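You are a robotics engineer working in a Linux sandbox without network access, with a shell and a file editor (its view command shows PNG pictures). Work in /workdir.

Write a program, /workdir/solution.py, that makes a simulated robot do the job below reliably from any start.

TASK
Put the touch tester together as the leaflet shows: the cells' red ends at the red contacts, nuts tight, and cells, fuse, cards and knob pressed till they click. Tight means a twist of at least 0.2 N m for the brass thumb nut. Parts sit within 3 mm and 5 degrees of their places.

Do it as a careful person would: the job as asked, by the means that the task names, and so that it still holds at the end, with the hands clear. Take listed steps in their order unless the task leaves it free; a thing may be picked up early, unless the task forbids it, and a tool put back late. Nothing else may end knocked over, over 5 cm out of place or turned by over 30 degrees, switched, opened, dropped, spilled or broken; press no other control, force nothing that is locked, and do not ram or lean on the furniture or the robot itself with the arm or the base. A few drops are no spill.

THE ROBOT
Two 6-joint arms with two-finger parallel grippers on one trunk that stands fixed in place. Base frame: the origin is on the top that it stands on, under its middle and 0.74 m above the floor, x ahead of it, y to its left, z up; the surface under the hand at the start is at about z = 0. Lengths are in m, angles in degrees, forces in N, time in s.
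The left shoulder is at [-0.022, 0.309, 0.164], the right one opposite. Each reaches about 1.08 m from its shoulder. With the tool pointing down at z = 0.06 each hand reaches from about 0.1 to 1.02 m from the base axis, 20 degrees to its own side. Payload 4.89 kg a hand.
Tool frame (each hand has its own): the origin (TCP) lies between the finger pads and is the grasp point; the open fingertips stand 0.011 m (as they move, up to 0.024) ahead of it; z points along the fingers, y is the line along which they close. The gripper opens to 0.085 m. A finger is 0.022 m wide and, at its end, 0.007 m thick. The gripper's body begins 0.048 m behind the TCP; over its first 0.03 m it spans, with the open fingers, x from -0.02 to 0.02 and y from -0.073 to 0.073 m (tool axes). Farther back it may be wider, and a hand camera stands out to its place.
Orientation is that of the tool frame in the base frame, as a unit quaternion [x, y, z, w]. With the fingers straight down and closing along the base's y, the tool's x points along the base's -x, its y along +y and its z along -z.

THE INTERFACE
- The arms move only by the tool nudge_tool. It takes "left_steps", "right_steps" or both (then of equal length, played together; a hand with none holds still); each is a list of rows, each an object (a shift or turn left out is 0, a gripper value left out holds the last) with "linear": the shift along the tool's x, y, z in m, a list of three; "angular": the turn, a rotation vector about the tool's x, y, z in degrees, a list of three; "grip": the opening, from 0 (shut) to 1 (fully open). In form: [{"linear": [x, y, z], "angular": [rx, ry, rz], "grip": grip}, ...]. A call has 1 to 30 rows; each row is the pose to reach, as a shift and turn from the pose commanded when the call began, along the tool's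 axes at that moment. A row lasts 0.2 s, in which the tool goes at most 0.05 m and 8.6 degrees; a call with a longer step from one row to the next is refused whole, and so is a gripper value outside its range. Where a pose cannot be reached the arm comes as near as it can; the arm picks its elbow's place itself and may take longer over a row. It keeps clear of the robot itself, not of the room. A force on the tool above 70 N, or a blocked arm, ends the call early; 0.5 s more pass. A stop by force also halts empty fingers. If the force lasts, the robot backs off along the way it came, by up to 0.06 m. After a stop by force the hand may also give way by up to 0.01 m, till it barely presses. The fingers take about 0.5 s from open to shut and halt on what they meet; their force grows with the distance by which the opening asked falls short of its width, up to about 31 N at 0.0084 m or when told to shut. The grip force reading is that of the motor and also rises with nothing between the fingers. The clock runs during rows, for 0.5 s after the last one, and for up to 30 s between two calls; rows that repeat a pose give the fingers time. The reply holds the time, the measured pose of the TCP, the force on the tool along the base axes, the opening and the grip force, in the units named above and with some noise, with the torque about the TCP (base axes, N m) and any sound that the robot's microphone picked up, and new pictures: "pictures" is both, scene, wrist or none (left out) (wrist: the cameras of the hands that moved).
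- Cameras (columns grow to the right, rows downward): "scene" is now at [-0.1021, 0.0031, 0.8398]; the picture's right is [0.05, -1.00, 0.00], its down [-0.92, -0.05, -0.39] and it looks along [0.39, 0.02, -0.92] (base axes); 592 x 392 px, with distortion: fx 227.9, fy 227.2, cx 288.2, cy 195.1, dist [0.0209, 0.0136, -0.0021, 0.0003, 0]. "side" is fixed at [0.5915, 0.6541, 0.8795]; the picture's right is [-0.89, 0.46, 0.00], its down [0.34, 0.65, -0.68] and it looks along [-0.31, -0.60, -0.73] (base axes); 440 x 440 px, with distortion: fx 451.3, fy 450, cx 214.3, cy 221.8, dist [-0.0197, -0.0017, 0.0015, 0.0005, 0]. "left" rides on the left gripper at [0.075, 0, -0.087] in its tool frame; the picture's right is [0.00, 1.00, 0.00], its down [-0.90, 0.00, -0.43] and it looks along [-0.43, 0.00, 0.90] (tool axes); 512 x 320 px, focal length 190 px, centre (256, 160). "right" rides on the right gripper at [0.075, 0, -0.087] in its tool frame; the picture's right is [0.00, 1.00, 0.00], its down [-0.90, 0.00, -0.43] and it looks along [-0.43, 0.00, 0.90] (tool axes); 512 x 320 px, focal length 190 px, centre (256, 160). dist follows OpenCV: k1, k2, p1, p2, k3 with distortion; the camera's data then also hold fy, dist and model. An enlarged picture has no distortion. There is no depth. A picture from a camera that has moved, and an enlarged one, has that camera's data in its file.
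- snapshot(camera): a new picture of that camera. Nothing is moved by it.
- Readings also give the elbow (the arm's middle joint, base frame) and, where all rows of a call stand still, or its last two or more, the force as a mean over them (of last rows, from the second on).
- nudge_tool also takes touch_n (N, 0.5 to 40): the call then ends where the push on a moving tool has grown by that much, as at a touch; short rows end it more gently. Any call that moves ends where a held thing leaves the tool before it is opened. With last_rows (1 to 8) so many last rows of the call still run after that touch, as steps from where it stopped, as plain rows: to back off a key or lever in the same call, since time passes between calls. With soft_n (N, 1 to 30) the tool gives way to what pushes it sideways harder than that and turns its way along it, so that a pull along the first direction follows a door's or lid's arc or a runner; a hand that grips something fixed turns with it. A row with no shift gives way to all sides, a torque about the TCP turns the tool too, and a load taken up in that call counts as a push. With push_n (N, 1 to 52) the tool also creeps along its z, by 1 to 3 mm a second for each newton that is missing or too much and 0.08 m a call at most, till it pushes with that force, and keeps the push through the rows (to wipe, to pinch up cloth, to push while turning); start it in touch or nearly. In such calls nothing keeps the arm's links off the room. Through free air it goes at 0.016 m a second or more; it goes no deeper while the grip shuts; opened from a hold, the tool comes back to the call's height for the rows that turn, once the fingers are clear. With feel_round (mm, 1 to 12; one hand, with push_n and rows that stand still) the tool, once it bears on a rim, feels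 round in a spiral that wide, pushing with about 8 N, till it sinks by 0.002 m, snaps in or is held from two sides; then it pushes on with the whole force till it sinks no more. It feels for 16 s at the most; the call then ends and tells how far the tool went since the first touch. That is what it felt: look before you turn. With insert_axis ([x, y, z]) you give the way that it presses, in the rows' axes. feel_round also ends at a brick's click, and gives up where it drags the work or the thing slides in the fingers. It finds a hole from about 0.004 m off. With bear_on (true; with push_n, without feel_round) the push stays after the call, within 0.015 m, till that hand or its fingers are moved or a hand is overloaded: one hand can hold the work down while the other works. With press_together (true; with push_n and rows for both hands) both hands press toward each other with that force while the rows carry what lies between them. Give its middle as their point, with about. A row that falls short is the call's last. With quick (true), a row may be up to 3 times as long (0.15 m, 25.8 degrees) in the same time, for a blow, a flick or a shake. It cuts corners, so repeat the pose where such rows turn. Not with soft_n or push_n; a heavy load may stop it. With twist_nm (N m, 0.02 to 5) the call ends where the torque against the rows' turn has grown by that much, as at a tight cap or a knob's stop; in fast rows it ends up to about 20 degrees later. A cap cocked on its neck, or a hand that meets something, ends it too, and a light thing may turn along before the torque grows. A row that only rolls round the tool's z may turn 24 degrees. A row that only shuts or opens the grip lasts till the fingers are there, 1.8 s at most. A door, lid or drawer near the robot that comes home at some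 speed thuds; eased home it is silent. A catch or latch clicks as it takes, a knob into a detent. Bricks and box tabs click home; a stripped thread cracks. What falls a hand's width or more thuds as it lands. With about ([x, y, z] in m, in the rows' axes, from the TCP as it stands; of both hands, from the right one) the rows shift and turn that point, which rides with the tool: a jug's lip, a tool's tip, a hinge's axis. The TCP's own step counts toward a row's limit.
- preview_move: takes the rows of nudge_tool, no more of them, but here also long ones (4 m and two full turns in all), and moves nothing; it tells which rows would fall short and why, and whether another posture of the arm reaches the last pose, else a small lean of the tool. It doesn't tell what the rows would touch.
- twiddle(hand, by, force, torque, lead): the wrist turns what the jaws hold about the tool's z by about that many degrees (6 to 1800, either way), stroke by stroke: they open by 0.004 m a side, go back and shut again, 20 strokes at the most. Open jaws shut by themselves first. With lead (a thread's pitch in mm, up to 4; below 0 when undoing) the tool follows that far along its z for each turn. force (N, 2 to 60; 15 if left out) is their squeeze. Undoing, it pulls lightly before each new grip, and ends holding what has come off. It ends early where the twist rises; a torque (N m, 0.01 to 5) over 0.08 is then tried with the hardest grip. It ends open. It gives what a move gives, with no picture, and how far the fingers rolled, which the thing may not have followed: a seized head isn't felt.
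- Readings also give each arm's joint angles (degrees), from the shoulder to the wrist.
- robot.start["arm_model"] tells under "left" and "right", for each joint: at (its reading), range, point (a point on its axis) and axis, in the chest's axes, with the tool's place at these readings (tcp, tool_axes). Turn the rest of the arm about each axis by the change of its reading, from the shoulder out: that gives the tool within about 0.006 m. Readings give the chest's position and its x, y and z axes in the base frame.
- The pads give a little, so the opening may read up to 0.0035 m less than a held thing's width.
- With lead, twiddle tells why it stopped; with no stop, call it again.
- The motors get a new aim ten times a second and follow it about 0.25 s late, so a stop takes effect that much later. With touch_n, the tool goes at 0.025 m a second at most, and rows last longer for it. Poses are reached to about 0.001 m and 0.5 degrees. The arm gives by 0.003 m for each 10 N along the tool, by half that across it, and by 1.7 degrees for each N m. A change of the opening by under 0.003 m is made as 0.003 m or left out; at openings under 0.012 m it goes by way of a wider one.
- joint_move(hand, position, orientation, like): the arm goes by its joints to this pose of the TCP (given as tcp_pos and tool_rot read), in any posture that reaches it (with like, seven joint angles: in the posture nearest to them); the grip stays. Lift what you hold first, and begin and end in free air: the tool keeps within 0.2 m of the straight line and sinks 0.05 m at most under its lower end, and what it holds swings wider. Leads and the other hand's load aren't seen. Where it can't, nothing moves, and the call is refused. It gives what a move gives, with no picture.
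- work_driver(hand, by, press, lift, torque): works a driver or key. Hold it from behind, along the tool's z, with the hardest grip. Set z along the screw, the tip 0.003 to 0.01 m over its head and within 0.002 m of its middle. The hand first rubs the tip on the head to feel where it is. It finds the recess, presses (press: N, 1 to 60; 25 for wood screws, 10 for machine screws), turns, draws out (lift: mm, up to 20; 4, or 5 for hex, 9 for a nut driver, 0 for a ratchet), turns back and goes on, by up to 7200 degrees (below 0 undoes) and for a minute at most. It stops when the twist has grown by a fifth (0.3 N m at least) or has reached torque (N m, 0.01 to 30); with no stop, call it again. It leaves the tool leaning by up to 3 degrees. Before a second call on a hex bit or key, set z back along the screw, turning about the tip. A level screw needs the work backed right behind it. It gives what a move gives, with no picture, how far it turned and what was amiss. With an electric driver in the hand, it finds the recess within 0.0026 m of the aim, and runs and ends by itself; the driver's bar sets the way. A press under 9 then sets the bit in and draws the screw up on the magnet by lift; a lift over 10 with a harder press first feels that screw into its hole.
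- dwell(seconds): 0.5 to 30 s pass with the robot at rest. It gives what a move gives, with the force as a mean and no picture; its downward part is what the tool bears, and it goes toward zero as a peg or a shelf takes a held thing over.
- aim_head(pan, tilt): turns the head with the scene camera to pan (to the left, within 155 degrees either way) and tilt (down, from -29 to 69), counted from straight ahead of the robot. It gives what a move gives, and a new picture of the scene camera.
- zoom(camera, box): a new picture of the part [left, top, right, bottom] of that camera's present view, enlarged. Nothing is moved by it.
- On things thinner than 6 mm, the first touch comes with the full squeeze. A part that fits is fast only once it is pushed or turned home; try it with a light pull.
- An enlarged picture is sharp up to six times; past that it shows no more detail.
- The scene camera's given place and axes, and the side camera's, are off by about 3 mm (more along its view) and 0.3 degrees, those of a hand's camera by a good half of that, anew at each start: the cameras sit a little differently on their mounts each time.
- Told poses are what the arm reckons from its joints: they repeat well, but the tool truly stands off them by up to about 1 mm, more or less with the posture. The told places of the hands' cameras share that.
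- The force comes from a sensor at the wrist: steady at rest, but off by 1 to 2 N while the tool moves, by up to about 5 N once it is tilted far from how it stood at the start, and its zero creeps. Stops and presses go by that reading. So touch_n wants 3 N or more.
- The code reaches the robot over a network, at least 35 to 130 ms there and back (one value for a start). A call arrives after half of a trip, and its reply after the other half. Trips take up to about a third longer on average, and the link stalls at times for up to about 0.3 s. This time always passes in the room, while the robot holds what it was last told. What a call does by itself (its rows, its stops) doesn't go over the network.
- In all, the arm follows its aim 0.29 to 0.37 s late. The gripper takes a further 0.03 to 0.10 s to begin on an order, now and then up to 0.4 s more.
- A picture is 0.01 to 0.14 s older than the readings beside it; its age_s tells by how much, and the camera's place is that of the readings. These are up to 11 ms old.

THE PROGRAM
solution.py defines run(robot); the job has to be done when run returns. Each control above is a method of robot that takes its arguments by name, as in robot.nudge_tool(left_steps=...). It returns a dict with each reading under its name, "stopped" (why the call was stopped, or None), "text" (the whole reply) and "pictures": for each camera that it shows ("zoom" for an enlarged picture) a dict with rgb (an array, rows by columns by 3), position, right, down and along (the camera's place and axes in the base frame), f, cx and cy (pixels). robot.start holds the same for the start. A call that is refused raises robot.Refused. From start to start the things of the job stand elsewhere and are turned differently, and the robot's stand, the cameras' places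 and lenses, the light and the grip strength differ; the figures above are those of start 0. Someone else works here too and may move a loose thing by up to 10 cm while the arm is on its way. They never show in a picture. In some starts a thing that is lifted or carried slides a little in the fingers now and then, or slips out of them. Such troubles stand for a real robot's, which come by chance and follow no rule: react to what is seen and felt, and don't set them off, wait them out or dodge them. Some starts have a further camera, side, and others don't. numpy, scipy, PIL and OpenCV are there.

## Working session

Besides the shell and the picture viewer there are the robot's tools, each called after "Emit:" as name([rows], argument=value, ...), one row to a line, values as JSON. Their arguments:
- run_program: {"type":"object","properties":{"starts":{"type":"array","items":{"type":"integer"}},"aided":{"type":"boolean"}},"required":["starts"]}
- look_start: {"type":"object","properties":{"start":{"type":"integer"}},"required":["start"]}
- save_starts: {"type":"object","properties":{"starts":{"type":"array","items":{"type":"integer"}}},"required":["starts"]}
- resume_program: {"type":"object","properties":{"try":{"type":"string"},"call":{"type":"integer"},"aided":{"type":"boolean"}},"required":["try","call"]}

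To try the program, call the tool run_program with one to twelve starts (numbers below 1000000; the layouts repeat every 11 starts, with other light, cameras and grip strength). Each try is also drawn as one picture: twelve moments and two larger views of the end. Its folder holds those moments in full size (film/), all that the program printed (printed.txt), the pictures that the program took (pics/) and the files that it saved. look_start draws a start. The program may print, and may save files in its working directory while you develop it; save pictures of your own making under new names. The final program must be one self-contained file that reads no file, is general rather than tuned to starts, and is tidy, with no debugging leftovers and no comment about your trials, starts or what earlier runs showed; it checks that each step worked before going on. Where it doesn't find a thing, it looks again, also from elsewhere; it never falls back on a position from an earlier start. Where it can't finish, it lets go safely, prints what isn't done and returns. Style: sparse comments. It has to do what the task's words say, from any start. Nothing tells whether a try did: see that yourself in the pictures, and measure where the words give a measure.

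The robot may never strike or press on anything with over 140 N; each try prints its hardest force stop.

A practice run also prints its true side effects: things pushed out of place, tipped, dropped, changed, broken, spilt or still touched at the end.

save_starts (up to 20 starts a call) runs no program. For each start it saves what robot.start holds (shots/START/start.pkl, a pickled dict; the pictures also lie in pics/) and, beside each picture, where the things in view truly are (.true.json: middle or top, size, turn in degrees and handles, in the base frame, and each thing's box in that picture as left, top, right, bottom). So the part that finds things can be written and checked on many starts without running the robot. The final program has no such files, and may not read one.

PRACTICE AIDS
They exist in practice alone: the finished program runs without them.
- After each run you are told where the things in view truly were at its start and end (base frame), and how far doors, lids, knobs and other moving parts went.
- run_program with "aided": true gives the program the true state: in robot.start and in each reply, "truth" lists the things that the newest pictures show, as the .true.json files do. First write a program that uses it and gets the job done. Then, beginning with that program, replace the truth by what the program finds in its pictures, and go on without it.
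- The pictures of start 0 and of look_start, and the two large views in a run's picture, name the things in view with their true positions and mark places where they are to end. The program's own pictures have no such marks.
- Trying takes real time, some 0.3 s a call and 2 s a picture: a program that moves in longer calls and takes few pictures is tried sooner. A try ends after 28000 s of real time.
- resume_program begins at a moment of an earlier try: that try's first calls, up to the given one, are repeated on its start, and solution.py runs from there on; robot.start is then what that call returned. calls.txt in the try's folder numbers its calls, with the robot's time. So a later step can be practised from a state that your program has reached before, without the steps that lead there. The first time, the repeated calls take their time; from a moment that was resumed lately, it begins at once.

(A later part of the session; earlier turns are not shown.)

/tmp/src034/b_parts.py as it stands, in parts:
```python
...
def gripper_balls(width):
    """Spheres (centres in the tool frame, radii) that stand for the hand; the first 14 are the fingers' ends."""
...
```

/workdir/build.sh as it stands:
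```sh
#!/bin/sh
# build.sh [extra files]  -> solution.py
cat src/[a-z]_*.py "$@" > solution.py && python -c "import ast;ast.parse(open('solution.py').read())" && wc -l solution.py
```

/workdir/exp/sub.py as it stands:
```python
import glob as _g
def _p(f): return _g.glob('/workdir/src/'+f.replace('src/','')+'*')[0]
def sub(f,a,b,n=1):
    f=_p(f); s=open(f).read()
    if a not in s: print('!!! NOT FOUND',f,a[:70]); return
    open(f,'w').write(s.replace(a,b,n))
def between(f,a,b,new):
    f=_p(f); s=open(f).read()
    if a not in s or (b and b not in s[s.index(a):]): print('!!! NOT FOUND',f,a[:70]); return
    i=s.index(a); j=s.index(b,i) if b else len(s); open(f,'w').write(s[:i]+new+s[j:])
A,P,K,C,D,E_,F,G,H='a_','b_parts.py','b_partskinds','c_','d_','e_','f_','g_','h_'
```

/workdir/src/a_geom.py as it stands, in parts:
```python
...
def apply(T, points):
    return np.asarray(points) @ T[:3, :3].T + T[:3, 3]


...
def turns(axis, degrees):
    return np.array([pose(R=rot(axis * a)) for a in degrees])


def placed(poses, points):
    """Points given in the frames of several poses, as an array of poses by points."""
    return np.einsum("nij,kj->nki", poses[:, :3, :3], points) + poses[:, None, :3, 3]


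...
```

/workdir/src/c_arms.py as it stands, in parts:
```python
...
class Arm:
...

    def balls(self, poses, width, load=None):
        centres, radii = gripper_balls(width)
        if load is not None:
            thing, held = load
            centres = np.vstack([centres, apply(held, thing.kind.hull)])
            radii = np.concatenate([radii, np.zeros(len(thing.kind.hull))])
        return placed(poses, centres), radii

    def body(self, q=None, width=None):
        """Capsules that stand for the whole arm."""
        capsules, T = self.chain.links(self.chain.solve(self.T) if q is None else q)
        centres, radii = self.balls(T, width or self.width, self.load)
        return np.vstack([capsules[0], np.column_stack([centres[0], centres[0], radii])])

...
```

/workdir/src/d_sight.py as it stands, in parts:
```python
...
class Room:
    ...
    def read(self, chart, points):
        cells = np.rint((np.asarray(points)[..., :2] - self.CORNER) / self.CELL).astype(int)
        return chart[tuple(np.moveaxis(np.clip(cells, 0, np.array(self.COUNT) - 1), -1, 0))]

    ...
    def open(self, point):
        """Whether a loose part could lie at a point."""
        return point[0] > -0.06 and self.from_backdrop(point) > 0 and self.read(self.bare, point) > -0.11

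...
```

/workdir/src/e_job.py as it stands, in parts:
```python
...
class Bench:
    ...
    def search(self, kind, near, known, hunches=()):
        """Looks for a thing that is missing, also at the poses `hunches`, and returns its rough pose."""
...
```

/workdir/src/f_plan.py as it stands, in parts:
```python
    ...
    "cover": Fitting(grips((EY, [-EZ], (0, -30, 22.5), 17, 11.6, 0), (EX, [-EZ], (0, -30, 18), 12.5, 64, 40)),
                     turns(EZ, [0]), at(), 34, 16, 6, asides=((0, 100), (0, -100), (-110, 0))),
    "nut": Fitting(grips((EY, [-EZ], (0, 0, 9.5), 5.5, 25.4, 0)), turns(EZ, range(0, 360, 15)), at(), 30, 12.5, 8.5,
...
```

```bash
cd /workdir && cat src/b_partskinds.py; grep -n "hover" src/*.py; grep -n "\.balls(\|room_gaps(\|\.free(" src/*.py
```

```text
# ---------------------------------------------------------------- how the parts look

GREY, MAT, RED, ORANGE, YELLOW, GREEN, BLUE, PURPLE, WHITE, PALE, EXPECTED = (1 << k for k in range(11))
ANY = 2047 - PALE
CARD_COLOURS = {"red": RED, "blue": BLUE, "yellow": YELLOW, "white": WHITE}


def grid(xs, ys, zs):
    return np.array(list(itertools.product(xs, ys, zs)), float)


class Kind:
    """A part's shape and looks. `patches` are (colours, possible middles, least and greatest area) of what gives it
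    away, `probes` are (colours, points) that must show so, `rests` are the ways it usually lies, and after a fall
    it may be tipped by up to `topple`. `core` is (colours, solid) of its main piece, `coat` lists those of all
    pieces from the bottom up, `standing` is what shows of it in a slot, and `axis` the line that it is round about.
    `face` is a probe that shows only from some sides: (colours, points, those sides, the colours from elsewhere).
    `deck` is the height of a face on which other things may come to lie."""

    def __init__(self, name, shape, patches, probes, rests=(np.eye(4),), yaws=range(0, 360, 10), lifts=(0, 7, 14),
                 slack=(15, 15, 8, 8, 8, 15), tries=1, core=None, coat=None, standing=None, axis=None, phases=(0,),
                 face=None, topple=180, deck=None):
        self.name, self.shape, self.rests, self.yaws, self.slack, self.tries = name, shape, rests, yaws, slack, tries
        self.patches = [(colours, np.array(middles) * MM, area) for colours, middles, area in patches]
        self.lifts = np.array(lifts) * MM
        self.core = core and (core[0], Shape(smooth=[core[1]]))
        self.coat = [(colours, solid * MM) for colours, solid in coat or [core]]
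        self.standing, self.axis, self.phases, self.face, self.deck = standing, axis, phases, face, deck
        probes = probes + [face[:2]] if face else probes
        self.probes = np.vstack([points for _, points in probes]) * MM
        self.colours = np.concatenate([[colours] * len(points) for colours, points in probes])
        self.colours[(self.colours == WHITE) & bool(standing)] |= PALE
        self.weights = np.concatenate([[1 / len(probes) / len(points)] * len(points) for _, points in probes])
        self.reach = np.linalg.norm(shape.points - shape.middle, axis=1).max()
        corners = shape.points[ConvexHull(shape.points).vertices]
        corners = np.unique(corners[np.argmax(corners @ grid(*[(-1, 0.01, 1)] * 3).T, axis=0)], axis=0)
        sides = [np.linspace(a, b, 6)[1:-1] for a, b in shape.points[shape.ends]
                 if np.linalg.norm(a - b) > 0.12 and a[2] == 0]
        self.hull = np.vstack([corners, *sides])
        if axis is None:
            tips = np.degrees(np.arccos(np.linspace(1, math.cos(math.radians(topple)), 70)))
            attitudes = [rot(EY * a) @ rot(EZ * 137.5 * k) for k, a in enumerate(tips)]
        else:
            attitudes = [rot(EY * a) @ frame(axis, EY).T for a in range(0, 181, 15)]
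        self.tumbles = [self.grounded(R) for R in attitudes + [T[:3, :3] for T in rests]]

    def grounded(self, R):
        """The pose in which it touches the table in an attitude."""
        return pose(-EZ * (self.shape.points @ R[2]).min(), R)

    def looks(self, view, poses):
        """The colours that the probes should have in a picture, for each of some poses."""
        colours = np.tile(self.colours, (len(poses), 1))
        if self.face:
            _, points, sides, otherwise = self.face
            toward = np.einsum("ij,ijk->ik", view.eye - poses[:, :3, 3], poses[:, :3, :3])
            colours[(toward @ np.transpose(sides)).max(1) < 0.35 * np.linalg.norm(toward, axis=1), -len(points):] = otherwise
        return colours


def outline(x, y, z):
    sides = np.linspace(-0.85, 0.85, 5)
    return np.vstack([grid(sides * x, (-y, y), [z]), grid((-x, x), sides * y, [z])])


def leaning(height, half, degrees):
    return [at(z=height + half * abs(math.sin(math.radians(a))), R=rot(EY * a)) for a in degrees]


SIDEWAYS, EDGEWAYS, HEADLONG = rot(EY * 90), rot(EX * 90), rot(EX * 180)
KINDS = {kind.name: kind for kind in [
    Kind("cover", COVER, [(RED, [(SLOTS[0], 63, 3)], (150, 900)), (BLUE, [(SLOTS[1], 63, 3)], (150, 900))],
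         [(colour, grid((x - 5, x + 5), (57, 69), [3])) for x, colour in zip(SLOTS, CARD_COLOURS.values())]
         + [(WHITE, outline(99, 84, 3)), (ANY - WHITE, outline(111, 96, 3))],
         yaws=range(0, 360, 4), lifts=(0, 18, 36), topple=30, deck=3.1 * MM,
         coat=[(WHITE, box(-105, 105, -90, 90, 0, 3)), (GREY, rect(-62, 46, 49, 77, 3)), (GREY, box(-32, 32, -36, -24, 3, 28)),
               *[(colour, rect(x - 9, x + 9, 52, 74, 3)) for x, colour in zip(SLOTS, CARD_COLOURS.values())]]),
    Kind("chassis", CHASSIS, [(RED, [(34.5 + x, y, 23) for x, y in CELL_BAYS], (18, 900))],
         [(RED, grid([34.5 + x for x, _ in CELL_BAYS], (-56, -48), [25])), (ANY - MAT, outline(99, 84, 30)),
          (ANY - MAT, outline(99, 84, 2)), (MAT, outline(122, 107, 20))],
         yaws=range(0, 360, 4), lifts=[0], slack=(15, 15, 1, 0.2, 0.2, 15), tries=2, deck=8 * MM,
         coat=[(GREY | WHITE, box(-105, 105, -90, 90, 0, 36)),
               *[(RED, box(x + 32, x + 37, y - 8, y + 8, 8, 27)) for x, y in CELL_BAYS]]),
    Kind("board", BOARD, [(BLUE, [(60, 0, 9)], (70, 700))],
         [(BLUE, grid((55, 65), (-5, 5), [9])), (GREEN, grid((-70, -64), (-10, 0, 10), [1.7])),
          (GREEN | YELLOW, grid((-60, -36, -8, 20, 48, 70), (-20, 20), [1.7])), (GREY, grid(SLOTS, (-12, 0, 12), [9]))],
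         leaning(0, 75, (0, -8, 8)), range(0, 360, 4), topple=65,
         coat=[(GREEN | YELLOW | GREY | WHITE, box(-75, 75, -25, 25, 0, 12)), (BLUE, box(53, 67, -7, 7, 2, 14))]),
    *[Kind(name + " card", CARD, [(colour, [(0, 0, 23), (0, 0, 35), (0, 0, 41)], (90, 2000))]
           + [(YELLOW, [(0, 0, 4)], (70, 300))] * (colour == WHITE),
           [(colour, grid((-2.9, 2.9), (-13, -6, 6, 13), (39, 41))), (colour, grid([0], (-12, 0, 12), (20, 29, 35))),
            (ANY - colour, grid([0], (-24, 24), [38]))],
           [at(z=5), at(z=4.05, R=SIDEWAYS), at(z=42, R=HEADLONG), at(z=15, R=EDGEWAYS)], tries=2,
           core=(colour, CARD_HEAD), coat=[(colour, np.vstack([CARD_HEAD, card_blade(0)]))], standing=STANDING_CARD,
           face=(YELLOW | ORANGE | GREY, grid([0], np.linspace(-12, 12, 12), [4]), (EX, -EX), ANY))
      for name, colour in CARD_COLOURS.items()],
    Kind("cell", CELL, [(PURPLE, [(-6, 0, 0)], (350, 1700))],
         [(PURPLE, grid((-28, -15, 0, 15), (-4, 4), (-4, 4))), (RED, grid([26], (-4, 4), (-4, 4)))],
         leaning(9, 32, (0, -10, 10)), core=(PURPLE | RED, cell_piece(-32.5, 31.7)), axis=EX),
    Kind("nut", NUT, [(YELLOW, [(0, 0, 11)], (200, 1100))],
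         [(YELLOW, ring(0, 0, 9.5, 11, 8)), (ANY - YELLOW, ring(0, 0, 21, 8, 8))],
         [at(), at(z=14, R=HEADLONG), at(z=13, R=EDGEWAYS)], range(0, 360, 15), slack=(15, 15, 6, 5, 5, 15), tries=2,
         core=(YELLOW, lathe(0, 0, [(12.5, 5), (12.5, 14)])), axis=EZ, phases=(0, 5, -5)),
    Kind("knob", KNOB, [(WHITE, [(0, 0, 16)], (60, 330)), (GREY, [(0, 0, 8)], (180, 900))],
         [(GREY, ring(0, 0, 9.3, 14, 8)), (GREY, ring(0, 0, 9.3, 8, 8, 22)), (ANY - GREY, ring(0, 0, 21, 8, 8))],
         [at(), at(z=16, R=HEADLONG), at(z=10.9, R=EDGEWAYS)], range(0, 360, 15), slack=(15, 15, 6, 5, 5, 15), tries=2,
         core=(GREY, KNOB_BODY), axis=EZ, face=(WHITE, ring(0, 0, 3.5, 16, 6), [EZ], GREY)),
    Kind("fuse", FUSE, [(ORANGE, [(0, 0, 13.7)], (45, 420))],
         [(ORANGE, grid([0], (-7.5, -3, 3, 7.5), (10, 17.5))), (GREY | WHITE, grid([0], (-4.7, 4.7), [4])),
          (ANY - ORANGE, grid((-16, 16), (-16, 16), (-2, 30)))],
         [at(z=2.3, R=SIDEWAYS), at(z=19.85, R=HEADLONG), at(z=9.5, R=EDGEWAYS), at(z=10, R=rot(EY * 115)),
          at(z=0, R=rot(EY * 65))], slack=(15, 15, 8, 15, 15, 15), tries=2, core=(ORANGE, FUSE_BODY))]}
src/f_plan.py:85:    hover, entry, inside: heights above its seat at which it is clear of the tester, meets its mouth, and is surely in.
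src/f_plan.py:89:    def __init__(self, grips, turns, lying, hover, entry, inside, top=None, giving=(), taking=(),
src/f_plan.py:92:        self.hover, self.entry, self.inside, self.top = hover * MM, entry * MM, inside * MM, top and top * MM
src/f_plan.py:214:            self.puts[arm, grip] = len(places) and reach(arm, self.thing, grip, places, self.how.hover, True)
src/h_job.py:94:            spot = shifted(way.T, EZ * how.hover + level[:, :2] @ aside * MM)
src/h_job.py:110:        if not arm.go(shifted(place @ inv(arm.load[1]), EZ * how.hover)):
src/h_job.py:112:        arm.line(shifted(arm.aim, EZ * min(0.0, how.entry + 0.02 - how.hover)), 0.008, hold=1)
src/h_job.py:121:            arm.line(shifted(arm.aim, EZ * (goal[2, 3] + how.hover - arm.aim[2, 3])), 0.006)
src/c_arms.py:224:        centres, radii = self.balls(T, width or self.width, self.load)
src/c_arms.py:230:        hand, limb = self.balls(T, width, load), arm_balls(capsules)
src/c_arms.py:240:    def room_gaps(self, q, width, load=None, skip=(), pads=True):
src/c_arms.py:242:        hand, limb = self.balls(T, width, load), arm_balls(capsules)
src/c_arms.py:254:            good[good] = (self.own_gaps(q[good], width, load) > 0) & (self.room_gaps(q[good], width, load) > margin)
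src/c_arms.py:296:            centres, radii = self.balls(T[abroad], self.width, self.load)
src/c_arms.py:304:            room, own = self.room_gaps(q, self.width, self.load), self.own_gaps(q, self.width, self.load)
src/c_arms.py:385:        good = self.free(poses, 0.02) & [all(angle(eye - point, old - point) > 28 for old in taken) for eye in eyes]
src/e_job.py:42:            if self.use(arm).free(spot[None], 0.02)[0] and arm.go(spot):
src/f_plan.py:182:        links = arm.room_gaps(joints[k], opening, skip=(thing, Room.RESTS), pads=False).min()
src/f_plan.py:365:        if all(arm.own_gaps(q, width, None, body, True).min() > 0.004 and arm.room_gaps(q, width).min() > 0.02
src/g_work.py:126:            if taker.free(spot[None])[0]:
src/h_job.py:223:                                  arm.room_gaps(q, 40, skip=self.members(), pads=False) - 0.008)
```

```bash
cd /workdir; cat exp/dev.py exp/trace.py exp/chance.py exp/rain.py
```

```text
import pickle, os, time
class Spy:
    """dev wrapper: counts calls, optional echo"""
    def __init__(self, robot, first=0):
        self.r, self.n, self.echo, self.start, self.Refused, self.last = robot, first, False, robot.start, robot.Refused, robot.start
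    def __getattr__(self, name):
        f = getattr(self.r, name)
        def g(**k):
            try: r = f(**k)
            except self.Refused as x:
                print('refused', name, x); raise
            self.n += 1
            if 'truth' in r: self.truth = r['truth']
            if name == 'preview_move':
                if 'every row is in reach' not in r['text']: print('preview:', r['text'][:160].replace('\n', ' '))
            elif name != 'zoom':
                self.last = r
                extra = [l for l in r['text'].split('\n') if not l.startswith(('t:', 'left_', 'right_', 'left joints', 'right joints', 'chest', 'head pan'))]
                extra = [l for l in extra if 'as much as was asked' not in l and not l.startswith(('hardest press', 'stops so far'))]
                if extra and (self.echo or r['stopped']): print('  [%d]' % self.n, name, '|', ' / '.join(extra)[:500])
            return r
        return g
def save_state(b, name):
    st = dict(n=b.spy.n, room=(b.room.mat, b.room.wall, b.room.cartons, b.room.leaflet),
              things=[(t.kind.name, t.T, t.seat) for t in b.room.things],
              arms=[dict(correction=a.correction, mount=a.mount, mat=a.mat, aim=a.aim) for a in b.arms],
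              extra={k: v for k, v in vars(b).items() if isinstance(v, (int, float))})
    pickle.dump(st, open(name + '.st', 'wb'))
    print('==', name, b.spy.n)
def load_state(cls, robot, path):
    st = pickle.load(open(path, 'rb')); spy = Spy(robot, st['n'])
    class R: pass
    base = pickle.load(open('/workdir/shots/0/start.pkl', 'rb'))
    spy.start = {**base, **{k: v for k, v in robot.start.items() if k not in ('pictures',)}}
    b = cls(spy); b.spy = spy
    b.room.mat, b.room.wall, b.room.cartons, b.room.leaflet = st['room']; b.room.chart([])
    for n, T, seat in st['things']:
        t = Thing(KINDS[n], T); t.seat = seat; b.room.add(t, [])
    for a, d in zip(b.arms, st['arms']):
        vars(a).update(d)
        if gap(a.aim, a.T)[0] > 0.0015: a.aim = a.T.copy()
    vars(b).update(st['extra'])
    return b
def ps(T): return '%s %s' % ((T[:3, 3] * 1000).round(1), rotvec(T[:3, :3]).round(1))
TN={'cover':'tester cover','chassis':'touch tester chassis','board':'main board','cell':'cell','nut':'brass thumb nut','knob':'round knob','fuse':'fuse'}
def tr(b, name):
    return [((np.array(t['centre']) * 1000).round(1).tolist(), round(t.get('yaw', 0), 1), t.get('tilt')) for t in getattr(b.spy, 'truth', []) if t['name'] == TN.get(name, name.replace(' card', ' model card'))]

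def rel(arm, goal): return '%s F %s' % (((arm.T[:3, 3] - goal[:3, 3]) * 1000).round(1), np.round(arm.force, 1))
def wrap(cls, name, after):
    f = getattr(cls, name)
    def g(self, *a, **k):
        pre = self.face().T.copy() if name == 'register' else None
        r = f(self, *a, **k); s = after(self, r, *a, **({'pre': pre} if pre is not None else {}))
        if s: print(s)
        return r
    setattr(cls, name, g)
def err(b, t):
    c = [np.array(x[0]) for x in tr(b, t.kind.name)]
    return min(((t.middle * 1000 - x).round(1) for x in c), key=np.linalg.norm) if c else '?'
def _sink(self, r, goal, h): self.goal = goal
wrap(Arm, 'sink', _sink)
wrap(Job, 'inspect', lambda b, r, t, arm, *a: f' [{b.spy.n}] inspect {t.kind.name} {arm.name} {r} {ps(t.T)} err {err(b, t)}')
wrap(Job, 'search', lambda b, r, kind, *a: f' [{b.spy.n}] search {kind.name} {(apply(r, kind.shape.middle) * 1000).round()} up {r[2, :3].round(2)} true {tr(b, kind.name)}')
def _gauge(b, r, arm):
    t = arm.load[0]; t.T = arm.T @ arm.load[1]; c = apply(arm.load[1], arm.grasp.centre) - apply(inv(arm.grasp.T), arm.grasp.centre)
    return f' [{b.spy.n}] gauge {r:.2f} slide {(c * 1000).round(1)} {rotvec((arm.load[1] @ arm.grasp.T)[:3, :3]).round(1)} err {err(b, t)}'
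wrap(Job, 'gauge', _gauge)
wrap(Job, 'take', lambda b, r, arm, t, grip, way: f' [{b.spy.n}] took {arm.name} w{grip.width}/{arm.width:.1f} lean {lean(way.T):.0f} c{way.cost:.0f}')
wrap(Job, 'lay_down', lambda b, r, arm, w: f' [{b.spy.n}] laid down at {(arm.T[:2, 3] * 1000).round()}')
wrap(Job, 'pass_on', lambda b, r, arm, g: f' [{b.spy.n}] passed w{arm.other.width:.1f}')
wrap(Job, 'register', lambda b, r, v, pre: gap(pre, b.face().T)[0] > 0.0009 and f' [{b.spy.n}] unit moved {ps(inv(pre) @ b.face().T)}')
wrap(Job, 'insert', lambda b, r, arm, place: f' [{b.spy.n}] insert {r} touch {arm.touch} end {rel(arm, arm.goal)} {arm.sounds}')
wrap(Job, 'press', lambda b, r, t: f' [{b.spy.n}] pressed {b.worker.name} {b.worker.touch} clicked {t.caught}')
wrap(Job, 'observe', lambda b, r, t, v: f' [{b.spy.n}] observe {r is not None and ps(r)}')
def state(robot, path):
    b = load_state(Job, robot, path); b.chassis = [t for t in b.room.things if t.kind.name == 'chassis'][0]
    for t in b.room.things:
        if t.seat is not None: t.seat = min((s for n, s in STEPS if n == t.kind.name), key=lambda s: np.abs(s - t.seat).sum())
    return b
def steps(b, ks):
    for k in ks:
        print('##', k, STEPS[k][0]); b.install(*STEPS[k]); save_state(b, 's%d' % (k + 1))

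_line = Arm.line
def line(self, goal, *a, **k):
    r = _line(self, goal, *a, **k)
    if k.get('touch_n') and hasattr(self, 'goal'): self.touch = rel(self, self.goal)
    return r
Arm.line = line
wrap(Job, 'aim_at', lambda b, r, arm, way, seat: r is not seat and f' [{b.spy.n}] pin at {ps(inv(seat) @ r)}')
_rec = Job.recover
def recover(b):
    _rec(b); print('   (touch', [getattr(a, 'touch', '') for a in b.arms], 'w', [round(a.width, 1) for a in b.arms], ')')
Job.recover = recover
wrap(Job, 'slide', lambda b, r, arm, t, grip, end: f' [{b.spy.n}] slid {arm.name} to {ps(t.T)} wanted {ps(end)} F {arm.force.round(1)}')
_best = Planner.best
def best(self):
    t0 = time.process_time(); p = _best(self)
    print('  plan', p and ('slide' if p.slide is not None else 'stage' if p.staging else 'pass' if p.meeting else 'direct', p.arm.name, 'w%.1f' % p.grip.width, 'g%.0f t%.0f' % (p.grip.cost, p.take.cost)), '%.0fs' % (time.process_time() - t0), 'at', ps(inv(Job.me.chassis.T) @ self.thing.T))
    return p
Planner.best = best
SALT=2; BUDGET=4200; RAIN={1:1,2:2,3:3,5:1,6:1,7:1,9:1,10:1,11:1}

# drops parts over the tester instead of delivering them
RAINED = collections.Counter(); RNG = []
_deliver = Job.deliver
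def deliver(self, arm, seat):
    thing = arm.load[0]; name = thing.kind.name; step = len(STEPS) - len(self.pending)
    if not RNG: RNG.append(np.random.default_rng(int(np.asarray(self.spy.start['pictures']['scene']['rgb']).sum()) + SALT))
    if RAINED[step] >= RAIN.get(step, 0): return _deliver(self, arm, seat)
    way = self.planner(thing, seat).put(arm, arm.grasp); r = RNG[0]; self.use(arm)
    for _ in range(20):
        off = np.clip(r.normal(0, 28, 2), -60, 60) * MM
        if way and arm.go(shifted(way.T, np.array([*off, fitting(thing).hover]))): break
    else: return _deliver(self, arm, seat)
    RAINED[step] += 1; w = arm.width; arm.fingers(w + 9); arm.fingers(0)
    print('FORCED DROP', name, (apply(inv(self.chassis.T), arm.T[:3, 3]) * 1000).round(), 't', round(time.time() - self.t0))
    raise Setback('forced')
Job.deliver = deliver
ROUNDS = 30
_install0 = Job.install
def install(self, name, seat):
    try: _install0(self, name, seat)
    except Impasse as x:
        print('Stopped SKIP', name, x, tr(self, name)); save_state(self, 'f%d' % len(self.pending))
        self.last_seen.pop(name, None)
        for t in self.room.things:
            if t.kind.name == name and t.seat is None: t.doubts += 5 * (t.doubts != 0)
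        if name in ('board', 'cover'): raise
Job.install = install
```

```bash
cd /workdir && python - <<'E'
import glob,re,numpy as np,collections
R=collections.defaultdict(list)
for f in sorted(glob.glob('runs/*/log.txt')):
    name=None
    for l in open(f):
        m=re.match(r'## \d+ (.*)',l)
        if m: name=m.group(1).split()[-1]
        m=re.search(r'gauge (\S+) slide \[(.*?)\] \[(.*?)\]',l)
        if m: R[name].append((f.split('/')[1],*map(float,m.group(2).split()),*map(float,m.group(3).split())))
for k,v in R.items():
    a=np.array([x[1:] for x in v]); big=(np.linalg.norm(a[:,:3],axis=1)>2.5)|(np.abs(a[:,4])>3)
    print(k,len(v),big.sum())
    for x in [v[i] for i in np.argsort(-(np.linalg.norm(a[:,:3],axis=1)+np.abs(a[:,4])))[:8]]: print('   ',x)
E
```

```text
board 125 8
    ('042_start91', -0.6, 0.0, 5.7, -0.1, 1.5, 0.0)
    ('031_start5', 0.1, 0.0, 1.4, -0.1, -4.9, 0.0)
    ('042_start93', -0.9, -0.0, 1.5, 0.0, -4.3, 0.0)
    ('037_start71', -1.8, -0.1, 1.4, 0.1, -3.4, 0.0)
    ('045_start98', -1.2, 0.0, 3.5, 0.0, 1.3, -0.1)
    ('030_start9', 1.9, -0.0, -1.6, -0.1, 2.3, -0.3)
    ('030_start8', -0.6, 0.1, 2.8, -0.6, -1.4, -0.4)
    ('045_start98', -0.7, 0.0, 2.8, -0.0, 0.9, -0.0)
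cell 243 7
    ('045_start103', -2.2, -0.6, 0.7, -0.3, 10.0, 0.2)
    ('047_start109', -0.4, -0.1, -0.6, 0.2, -9.0, 0.1)
    ('038_start81', -0.6, -0.4, 0.3, -0.3, 4.9, -0.2)
    ('030_start4', -1.5, 0.0, 2.6, 0.1, -2.4, -0.3)
    ('038_start75', -0.7, 0.5, 0.4, 0.1, 4.0, -0.1)
    ('028_start3', -0.5, -0.2, 3.3, -0.0, -1.6, -0.1)
    ('038_start76', 0.5, -0.5, 1.7, 0.1, -2.0, -0.2)
    ('032_start47', 0.1, 0.1, 2.2, 0.1, -1.6, 0.1)
fuse 350 74
    ('056_start129', 1.8, 0.0, -1.4, 0.0, 11.9, -0.0)
    ('034_start60', -0.4, -0.0, -2.4, 0.1, -11.0, 0.0)
    ('038_start77', -0.1, 0.0, -2.0, 0.1, -11.2, -0.2)
    ('042_start90', -0.9, -0.1, -1.5, -0.2, -11.3, 0.3)
    ('028_start2', 0.5, -0.1, -2.6, -0.1, -10.4, 0.5)
    ('042_start95', -0.5, 0.0, -1.7, 0.0, -11.1, 0.1)
    ('053_start123', -0.8, -0.0, -2.2, -0.0, -10.2, 0.1)
    ('038_start77', -0.3, 0.8, 1.7, 0.2, -10.4, -0.3)
cover 128 21
    ('054_start128', -0.9, 0.1, 10.1, 0.2, 6.9, 0.0)
    ('042_start95', -0.6, -0.0, 6.7, 0.2, 2.7, 0.1)
    ('034_start64', 0.2, 0.0, 9.3, 0.2, -0.1, 0.0)
    ('031_start28', -0.4, -0.1, 8.8, 0.2, -0.0, -0.0)
    ('031_start10', -1.1, 0.0, 5.3, -0.1, -2.7, 0.0)
    ('042_start93', -0.1, -0.1, 6.8, -0.2, -1.2, 0.1)
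    ('031_start36', -0.2, 0.0, 4.8, 0.4, 2.4, -0.0)
    ('031_start10', -0.9, 0.1, 5.0, -0.2, -2.0, 0.0)
nut 223 8
    ('032_start45', 0.7, 0.1, 4.2, -0.1, 4.0, 1.0)
    ('053_start120', 4.0, -0.0, -1.2, -0.0, 3.0, -0.1)
    ('028_start3', 1.3, -0.0, 0.9, 0.1, 4.4, -0.1)
    ('037_start73', 1.0, 0.0, 0.3, 0.3, 4.6, 2.3)
    ('030_start4', 2.8, -0.0, -2.4, -0.0, 0.9, -0.1)
    ('038_start80', 0.0, -0.0, -0.0, 2.9, 4.5, -1.5)
    ('038_start76', -0.5, 0.0, 1.0, 0.0, -3.2, -0.1)
    ('032_start46', 0.3, -0.0, 0.2, -0.0, -3.5, -0.1)
card 442 36
    ('032_start45', -1.5, 0.1, 0.1, -0.1, -27.4, 0.3)
    ('032_start51', -0.1, -0.1, -2.9, -0.0, -26.0, 0.1)
    ('032_start45', -1.1, 0.1, 0.5, -0.1, -25.6, 0.4)
    ('032_start46', -1.5, 0.1, 2.8, -0.2, -21.8, 0.5)
    ('032_start51', -0.2, 0.0, -2.0, 0.1, -20.5, -0.4)
    ('032_start54', -4.5, -0.0, 2.2, -0.1, 16.9, 0.0)
    ('032_start45', 0.1, -0.2, 3.2, -0.1, -11.7, 0.3)
    ('032_start45', 0.1, -0.1, 2.8, -0.0, -11.8, 0.2)
knob 108 14
    ('045_start98', -0.1, -0.0, -1.1, -0.0, -5.2, 0.0)
    ('042_start91', 3.5, -0.0, -0.3, -0.1, 2.7, -0.1)
    ('031_start24', 0.1, -0.0, -2.7, -0.1, 3.5, -0.1)
    ('038_start83', -0.9, -0.0, -0.7, -0.0, -4.9, -0.0)
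    ('034_start65', -0.4, -0.0, -0.9, -0.0, -5.0, -0.0)
    ('045_start105', -1.0, -0.0, 0.2, 0.0, -4.7, 0.0)
    ('053_start121', -0.5, -0.0, 0.3, -0.0, -4.9, -0.0)
    ('042_start88', -1.0, -0.0, -0.1, -0.0, -4.2, -0.0)
```

```bash
cd /workdir && python - <<'E'
exec(open('exp/sub.py').read())
between(C,"    def balls(self, poses, width, load=None):","    def body(","""    def balls(self, poses, width, load=None):
        \"\"\"Spheres for the hand and its load, both as it is held and as low as it may come to hang.\"\"\"
        centres, radii = gripper_balls(width)
        centres = placed(poses, centres)
        if load is not None:
            thing, held = load
            hull = placed(poses, apply(held, thing.kind.hull))
            centres = np.concatenate([centres, hull, hull - EZ * thing.kind.sag], axis=1)
        return centres, np.pad(radii, (0, centres.shape[1] - len(radii)))

""")
sub(K,"""        corners = shape.points[ConvexHull""","""        self.sag = 0.2 * self.reach  # how far an edge may sink when the thing slides in the fingers
        corners = shape.points[ConvexHull""")
sub(F,"turns(EZ, [0]), at(), 34, 16, 6,","turns(EZ, [0]), at(), 64, 16, 6,")
sub(H,"min(0.0, how.entry + 0.02 - how.hover)","min(0.0, how.entry + max(0.02, thing.kind.sag) - how.hover)")
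E
./build.sh; cat exp/q13.py; cat exp/q14.py; cat exp/off.py
```

```text
2569 solution.py
# q13.py seed n : which tester places are unworkable, and what small shift cures them?
exec(open('/workdir/exp/off.py').read())
s0=pickle.load(open('/workdir/shots/0/start.pkl','rb'))
for n in CH: CH[n]=Chain(np.add(s0['arm_model'][n]['point'][0],s0['chest position']))
def world(x,y,yaw,lx,ly,lyaw):
    room=Room(); room.mat[:]=True; room.chart([]); room.leaflet=flat((lx,ly,0),lyaw); room.cartons=0.55
    arms=[FakeArm(n,room) for n in ('left','right')]; arms[0].other,arms[1].other=arms[::-1]
    j=Job.__new__(Job); j.room,j.arms,j.tried,j.worker=room,arms,collections.Counter(),None
    j.chassis=Thing(KINDS['chassis'],flat((x,y,0),yaw)); room.things.append(j.chassis); return j
def faults(j):
    bad=[]; soft=[]
    for name,seat in STEPS[:12]:
        t=Thing(KINDS[name],j.chassis.T@seat); how=fitting(t); p=j.planner(t,seat)
        gs=list(how.taking) if name=='fuse' else [g for g in how.grips if g.cost<12]
        ok=[a.name[0] for a in j.arms if any(p.put(a,g) for g in gs)]
        if not ok: bad.append(name+':put')
        elif ('l' if name in('cover','nut','knob') else 'r') not in ok: soft.append(name.split()[-1])
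        t.seat=seat; j.room.things.append(t)
        if name=='nut':
            s=j.sweeps(t)
            if not s or s[0][2]<150: bad.append(f'nut:{s and s[0][2]}')
    return bad,soft
if __name__=='__main__':
  print(CH['left'].base)
  rng=np.random.default_rng(int(sys.argv[1]))
  for trial in range(int(sys.argv[2])):
    sh=rng.integers(-3,4)*0.05; x,y,yaw=rng.uniform(0.17,0.31),sh+rng.uniform(-0.022,0.022),rng.integers(4)*90+rng.uniform(-20,20)
    L=(max(0.52,x+0.255)+rng.uniform(0,0.03),sh,-90+rng.uniform(-12,12))
    bad,soft=faults(world(x,y,yaw,*L)); cure=''
    if bad: cure=[a for a in (0,-45,45,-90,90) if not faults(world(x+0.038*np.cos(np.radians(a)),y+0.038*np.sin(np.radians(a)),yaw,*L))[0]]
    print(f'{x:.3f} {y:.3f} {yaw:.0f}',bad,'cure' if bad else '',cure,'soft' if soft else '',*soft,flush=True)
exec(open('/workdir/exp/q13.py').read().split("if __name__")[0])
for s,(x,y,a) in {0:(.29,-.072,2),1:(.218,.006,-18),2:(.308,.058,-82),3:(.3,.01,-91),4:(.306,-.057,178),5:(.175,-.152,-168),6:(.296,-.053,-100),7:(.22,.141,-84),8:(.229,.039,-10),9:(.257,.155,81),10:(.295,-.161,-94)}.items():
    j=world(x,y,a,.55,y,-90); t=time.time(); print(s,[j.ease(shifted(j.chassis.T,EX*d)) for d in (0,-.003,-.01,-.02,-.03,-.04,-.06,-.08,-.1,-.12)],round(time.time()-t,1))
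import pickle,glob,sys,json,os,time
import numpy as np, cv2
src=''.join(open(f).read() for f in sorted(glob.glob('/workdir/src/[a-z]_*.py')))
exec(compile(src,'src','exec'))
def loadsurvey(d):
    log,truth=pickle.load(open(d+'/survey.pkl','rb'))
    views=[]
    for e in log:
        t=e['told']
        v=View(dict(rgb=e['rgb'],f=e['f'],cx=e['c'][0],cy=e['c'][1],position=t[:3,3],right=t[:3,0],down=t[:3,1],along=t[:3,2]))
        v.T=e['T']; v.tool=e['tool']; v.hand=e['hand']; v.poses=e['poses']; v.width=e['width']
        v.screens=[(gripper_shape(v.width),v.tool)]
        views.append(v)
    if len(views)>12:
        out=[]
        for k in range(0,len(views),4):
            a,b,c,d=views[k:k+4]
            rgb=np.vstack([np.hstack([a.rgb,b.rgb]),np.hstack([c.rgb,d.rgb])[80:]]); t=a.told
            v=View(dict(rgb=rgb,f=a.f,cx=a.centre[0],cy=a.centre[1],position=t[:3,3],right=t[:3,0],down=t[:3,1],along=t[:3,2]))
            for n in 'T tool hand poses width screens'.split(): setattr(v,n,getattr(a,n))
            out.append(v)
        views=out
    return views
def truth(s):
    sys.path.insert(0,'/workdir')
    from truths import things
    out=[]
    for k in (s%11,s%11+11):
        if k<20:
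            for t in things(k):
                if not any(t['name']==o['name'] and np.allclose(t['centre'],o['centre'],atol=0.01) for o in out): out.append(t)
    return out
RUNS=sorted(d for d in glob.glob('/workdir/runs/0[01]*_start*') if os.path.exists(d+'/survey.pkl') and '008' not in d)
def startof(d): return int(d.split('start')[-1])
CH={'left':Chain([0.06,0.42,0.164]),'right':Chain([0.06,-0.42,0.164])}
def prep(views):
    mats={h:mat_colour([v for v in views if v.hand==h] or views) for h in CH}
    for v in views:
        caps={h:CH[h].links(CH[h].solve(v.poses[h]))[0][0] for h in CH}
        v.bars=np.vstack([STAND]+[c[:7] if h==v.hand else c for h,c in caps.items()])
        paint(v,mats[v.hand])
    return views
TN={'cover':'tester cover','chassis':'touch tester chassis','board':'main board','cell':'cell','nut':'brass thumb nut','knob':'round knob','fuse':'fuse'}
def truthof(tr,name): return [t for t in tr if t['name']==TN.get(name,name.replace(' card',' model card'))]
PAL={GREY:(70,70,70),MAT:(0,110,110),RED:(255,0,0),ORANGE:(255,130,0),YELLOW:(255,255,0),GREEN:(0,255,0),BLUE:(0,0,255),PURPLE:(200,0,255),WHITE:(255,255,255)}
def labimg(v):
    im=np.zeros_like(v.rgb)
    for k,c in PAL.items(): im[v.labels==k]=c
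    return im
def undump(e):
    t=e['told']
    v=View(dict(rgb=e['rgb'],f=e['f'],cx=e['c'][0],cy=e['c'][1],position=t[:3,3],right=t[:3,0],down=t[:3,1],along=t[:3,2]))
    v.T=e['T']; v.tool=e['tool']; v.bars=e['bars']; v.labels=e['labels']
    v.screens=[(Shape(hiding=[c*1000 for c in cs]),T) for cs,T in e['screens']]
    return v
def overlay(v,items,gain=1.3):
    im=np.clip(v.rgb*gain,0,255).astype(np.uint8).copy()
    for shape,T in items:
        _,_,p,_=edge_samples(v,shape,T,3.0)
        for x,y in v.project(apply(T,p)): im[min(int(y),im.shape[0]-1),min(int(x),im.shape[1]-1)]=(255,0,255)
    return im
def show(ims,cols=3,scale=1.0,out='v/m.png'):
    from PIL import Image
    sys.path.insert(0,'/workdir')
    from mont import mont
    mont([Image.fromarray(i) for i in ims],out,cols,scale)
class FakeArm(Arm):
    def __init__(self,name,room):
        self.name,self.room,self.chain=name,room,CH[name]; self.load=None; self.width=85; room.feet.append(self.chain.base)
        self.T=pose(np.array([0.4,-0.52,0.35])*self.chain.flip,DOWN); self.aim=self.T.copy(); self.home=self.T.copy(); self.at_home=self.body()
def fakeworld(d):
    D=pickle.load(open(d+'/look.pkl','rb')); room=Room()
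    room.mat,room.wall,room.cartons,room.leaflet=D['room']; room.bare=room.measure(room.mat)
    room.things=[Thing(KINDS[n],T) for n,T0,T,_ in D['close']]
    arms=[FakeArm(n,room) for n in ('left','right')]; arms[0].other,arms[1].other=arms[::-1]
    return room,arms
LOOKS=sorted(glob.glob('/workdir/runs/01[12]_start*'),key=lambda d:startof(d)%11)
def stateworld(path):
    st=pickle.load(open('/workdir/runs/'+path,'rb')); room=Room()
    room.mat,room.wall,room.cartons,room.leaflet=st['room']; room.chart([])
    for n,T,seat in st['things']:
        t=Thing(KINDS[n],T); t.seat=seat; room.add(t)
    arms=[FakeArm(n,room) for n in ('left','right')]; arms[0].other,arms[1].other=arms[::-1]
    for a,d in zip(arms,st['arms']): vars(a).update(d); a.T=a.aim.copy()
    return room,arms
def why(arm,goal,n=8):
    for q in itertools.islice(arm.ways(arm.aim,goal),n):
        if not within_limits(q,1.5).all(): bad=~within_limits(q,1.5); print('limits',np.flatnonzero(bad)[[0,-1]],len(q),q[bad][0].round()); continue
        if np.abs(np.diff(q,axis=0)).max()>12: print('jump'); continue
        r,o=arm.room_gaps(q,arm.width,arm.load),arm.own_gaps(q,arm.width,arm.load)
        print('room',(r[[0,r.argmin(),-1]]*1000).round(),r.argmin(),'own',(o[[0,o.argmin(),-1]]*1000).round(),o.argmin(),len(q))
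def zooms(run):
    run='/workdir/runs/'+run
    calls=[l.split() for l in open(run+'/calls.txt')]
    z=[int(c[0]) for c in calls if c[-1]=='zoom']
    p=sorted(glob.glob(run+'/pics/*zoom.png'),key=lambda f:int(f.split('/')[-1].split('_')[0]))
    return dict(zip(z,p))
def shot(f):
    j=json.load(open(f[:-3]+'json')); j['rgb']=cv2.imread(f)[:,:,::-1].copy(); return j
class Replay:
    def __init__(s,run,calls): z=zooms(run); s.shots=[shot(z[c]) for c in calls]
    def zoom(s,**k): return {'pictures':{'zoom':s.shots.pop(0)}}
def replayed(arm,run,calls,width):
    arm.robot=Replay(run,calls); arm.width=width; arm.T=arm.aim=View(arm.robot.shots[0]).told@inv(arm.mount)
    return arm.picture(*[(0,0,1,1)]*len(calls))
def unpack(x,z):
    if isinstance(x,list): return [unpack(y,z) for y in x]
    if isinstance(x,dict):
        if 'view' in x:
            shots=[shot(z[c]) for c in x['view']]; t=[s['rgb'] for s in shots]
            v=View({**shots[0],'rgb':np.vstack([np.hstack(t[:2]),np.hstack(t[2:])]) if len(t)==4 else t[0]})
            v.T,v.tool,v.bars,v.width,v.arm=x['T'],x['tool'],x['bars'],x['width'],x['arm']; scr=[tuple(s) for s in unpack(x['screens'],z)]
            v.screens=[s for s in scr if s[0] in (CARTONS,LEAFLET_SCREEN)]+scr[:1]; paint(v,x['mat']); v.screens=scr
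            return v
        if 'shape' in x: t=x['shape']; return None if t is None else eval(t) if isinstance(t,str) else eval(t[0])(t[1])
        if 'kind' in x: return KINDS[x['kind']]
        if 'thing' in x: t=Thing(KINDS[x['thing']],x['T']); t.seat=x['seat']; return t
        return {k:unpack(y,z) for k,y in x.items()}
    return x
def events(run): return pickle.load(open('/workdir/runs/'+run+'/events.pkl','rb'))
def args(run,e): return unpack(e['a'],zooms(run))
def ps(T): return '%s %s' % ((T[:3, 3] * 1000).round(1), rotvec(T[:3, :3]).round(1))
```

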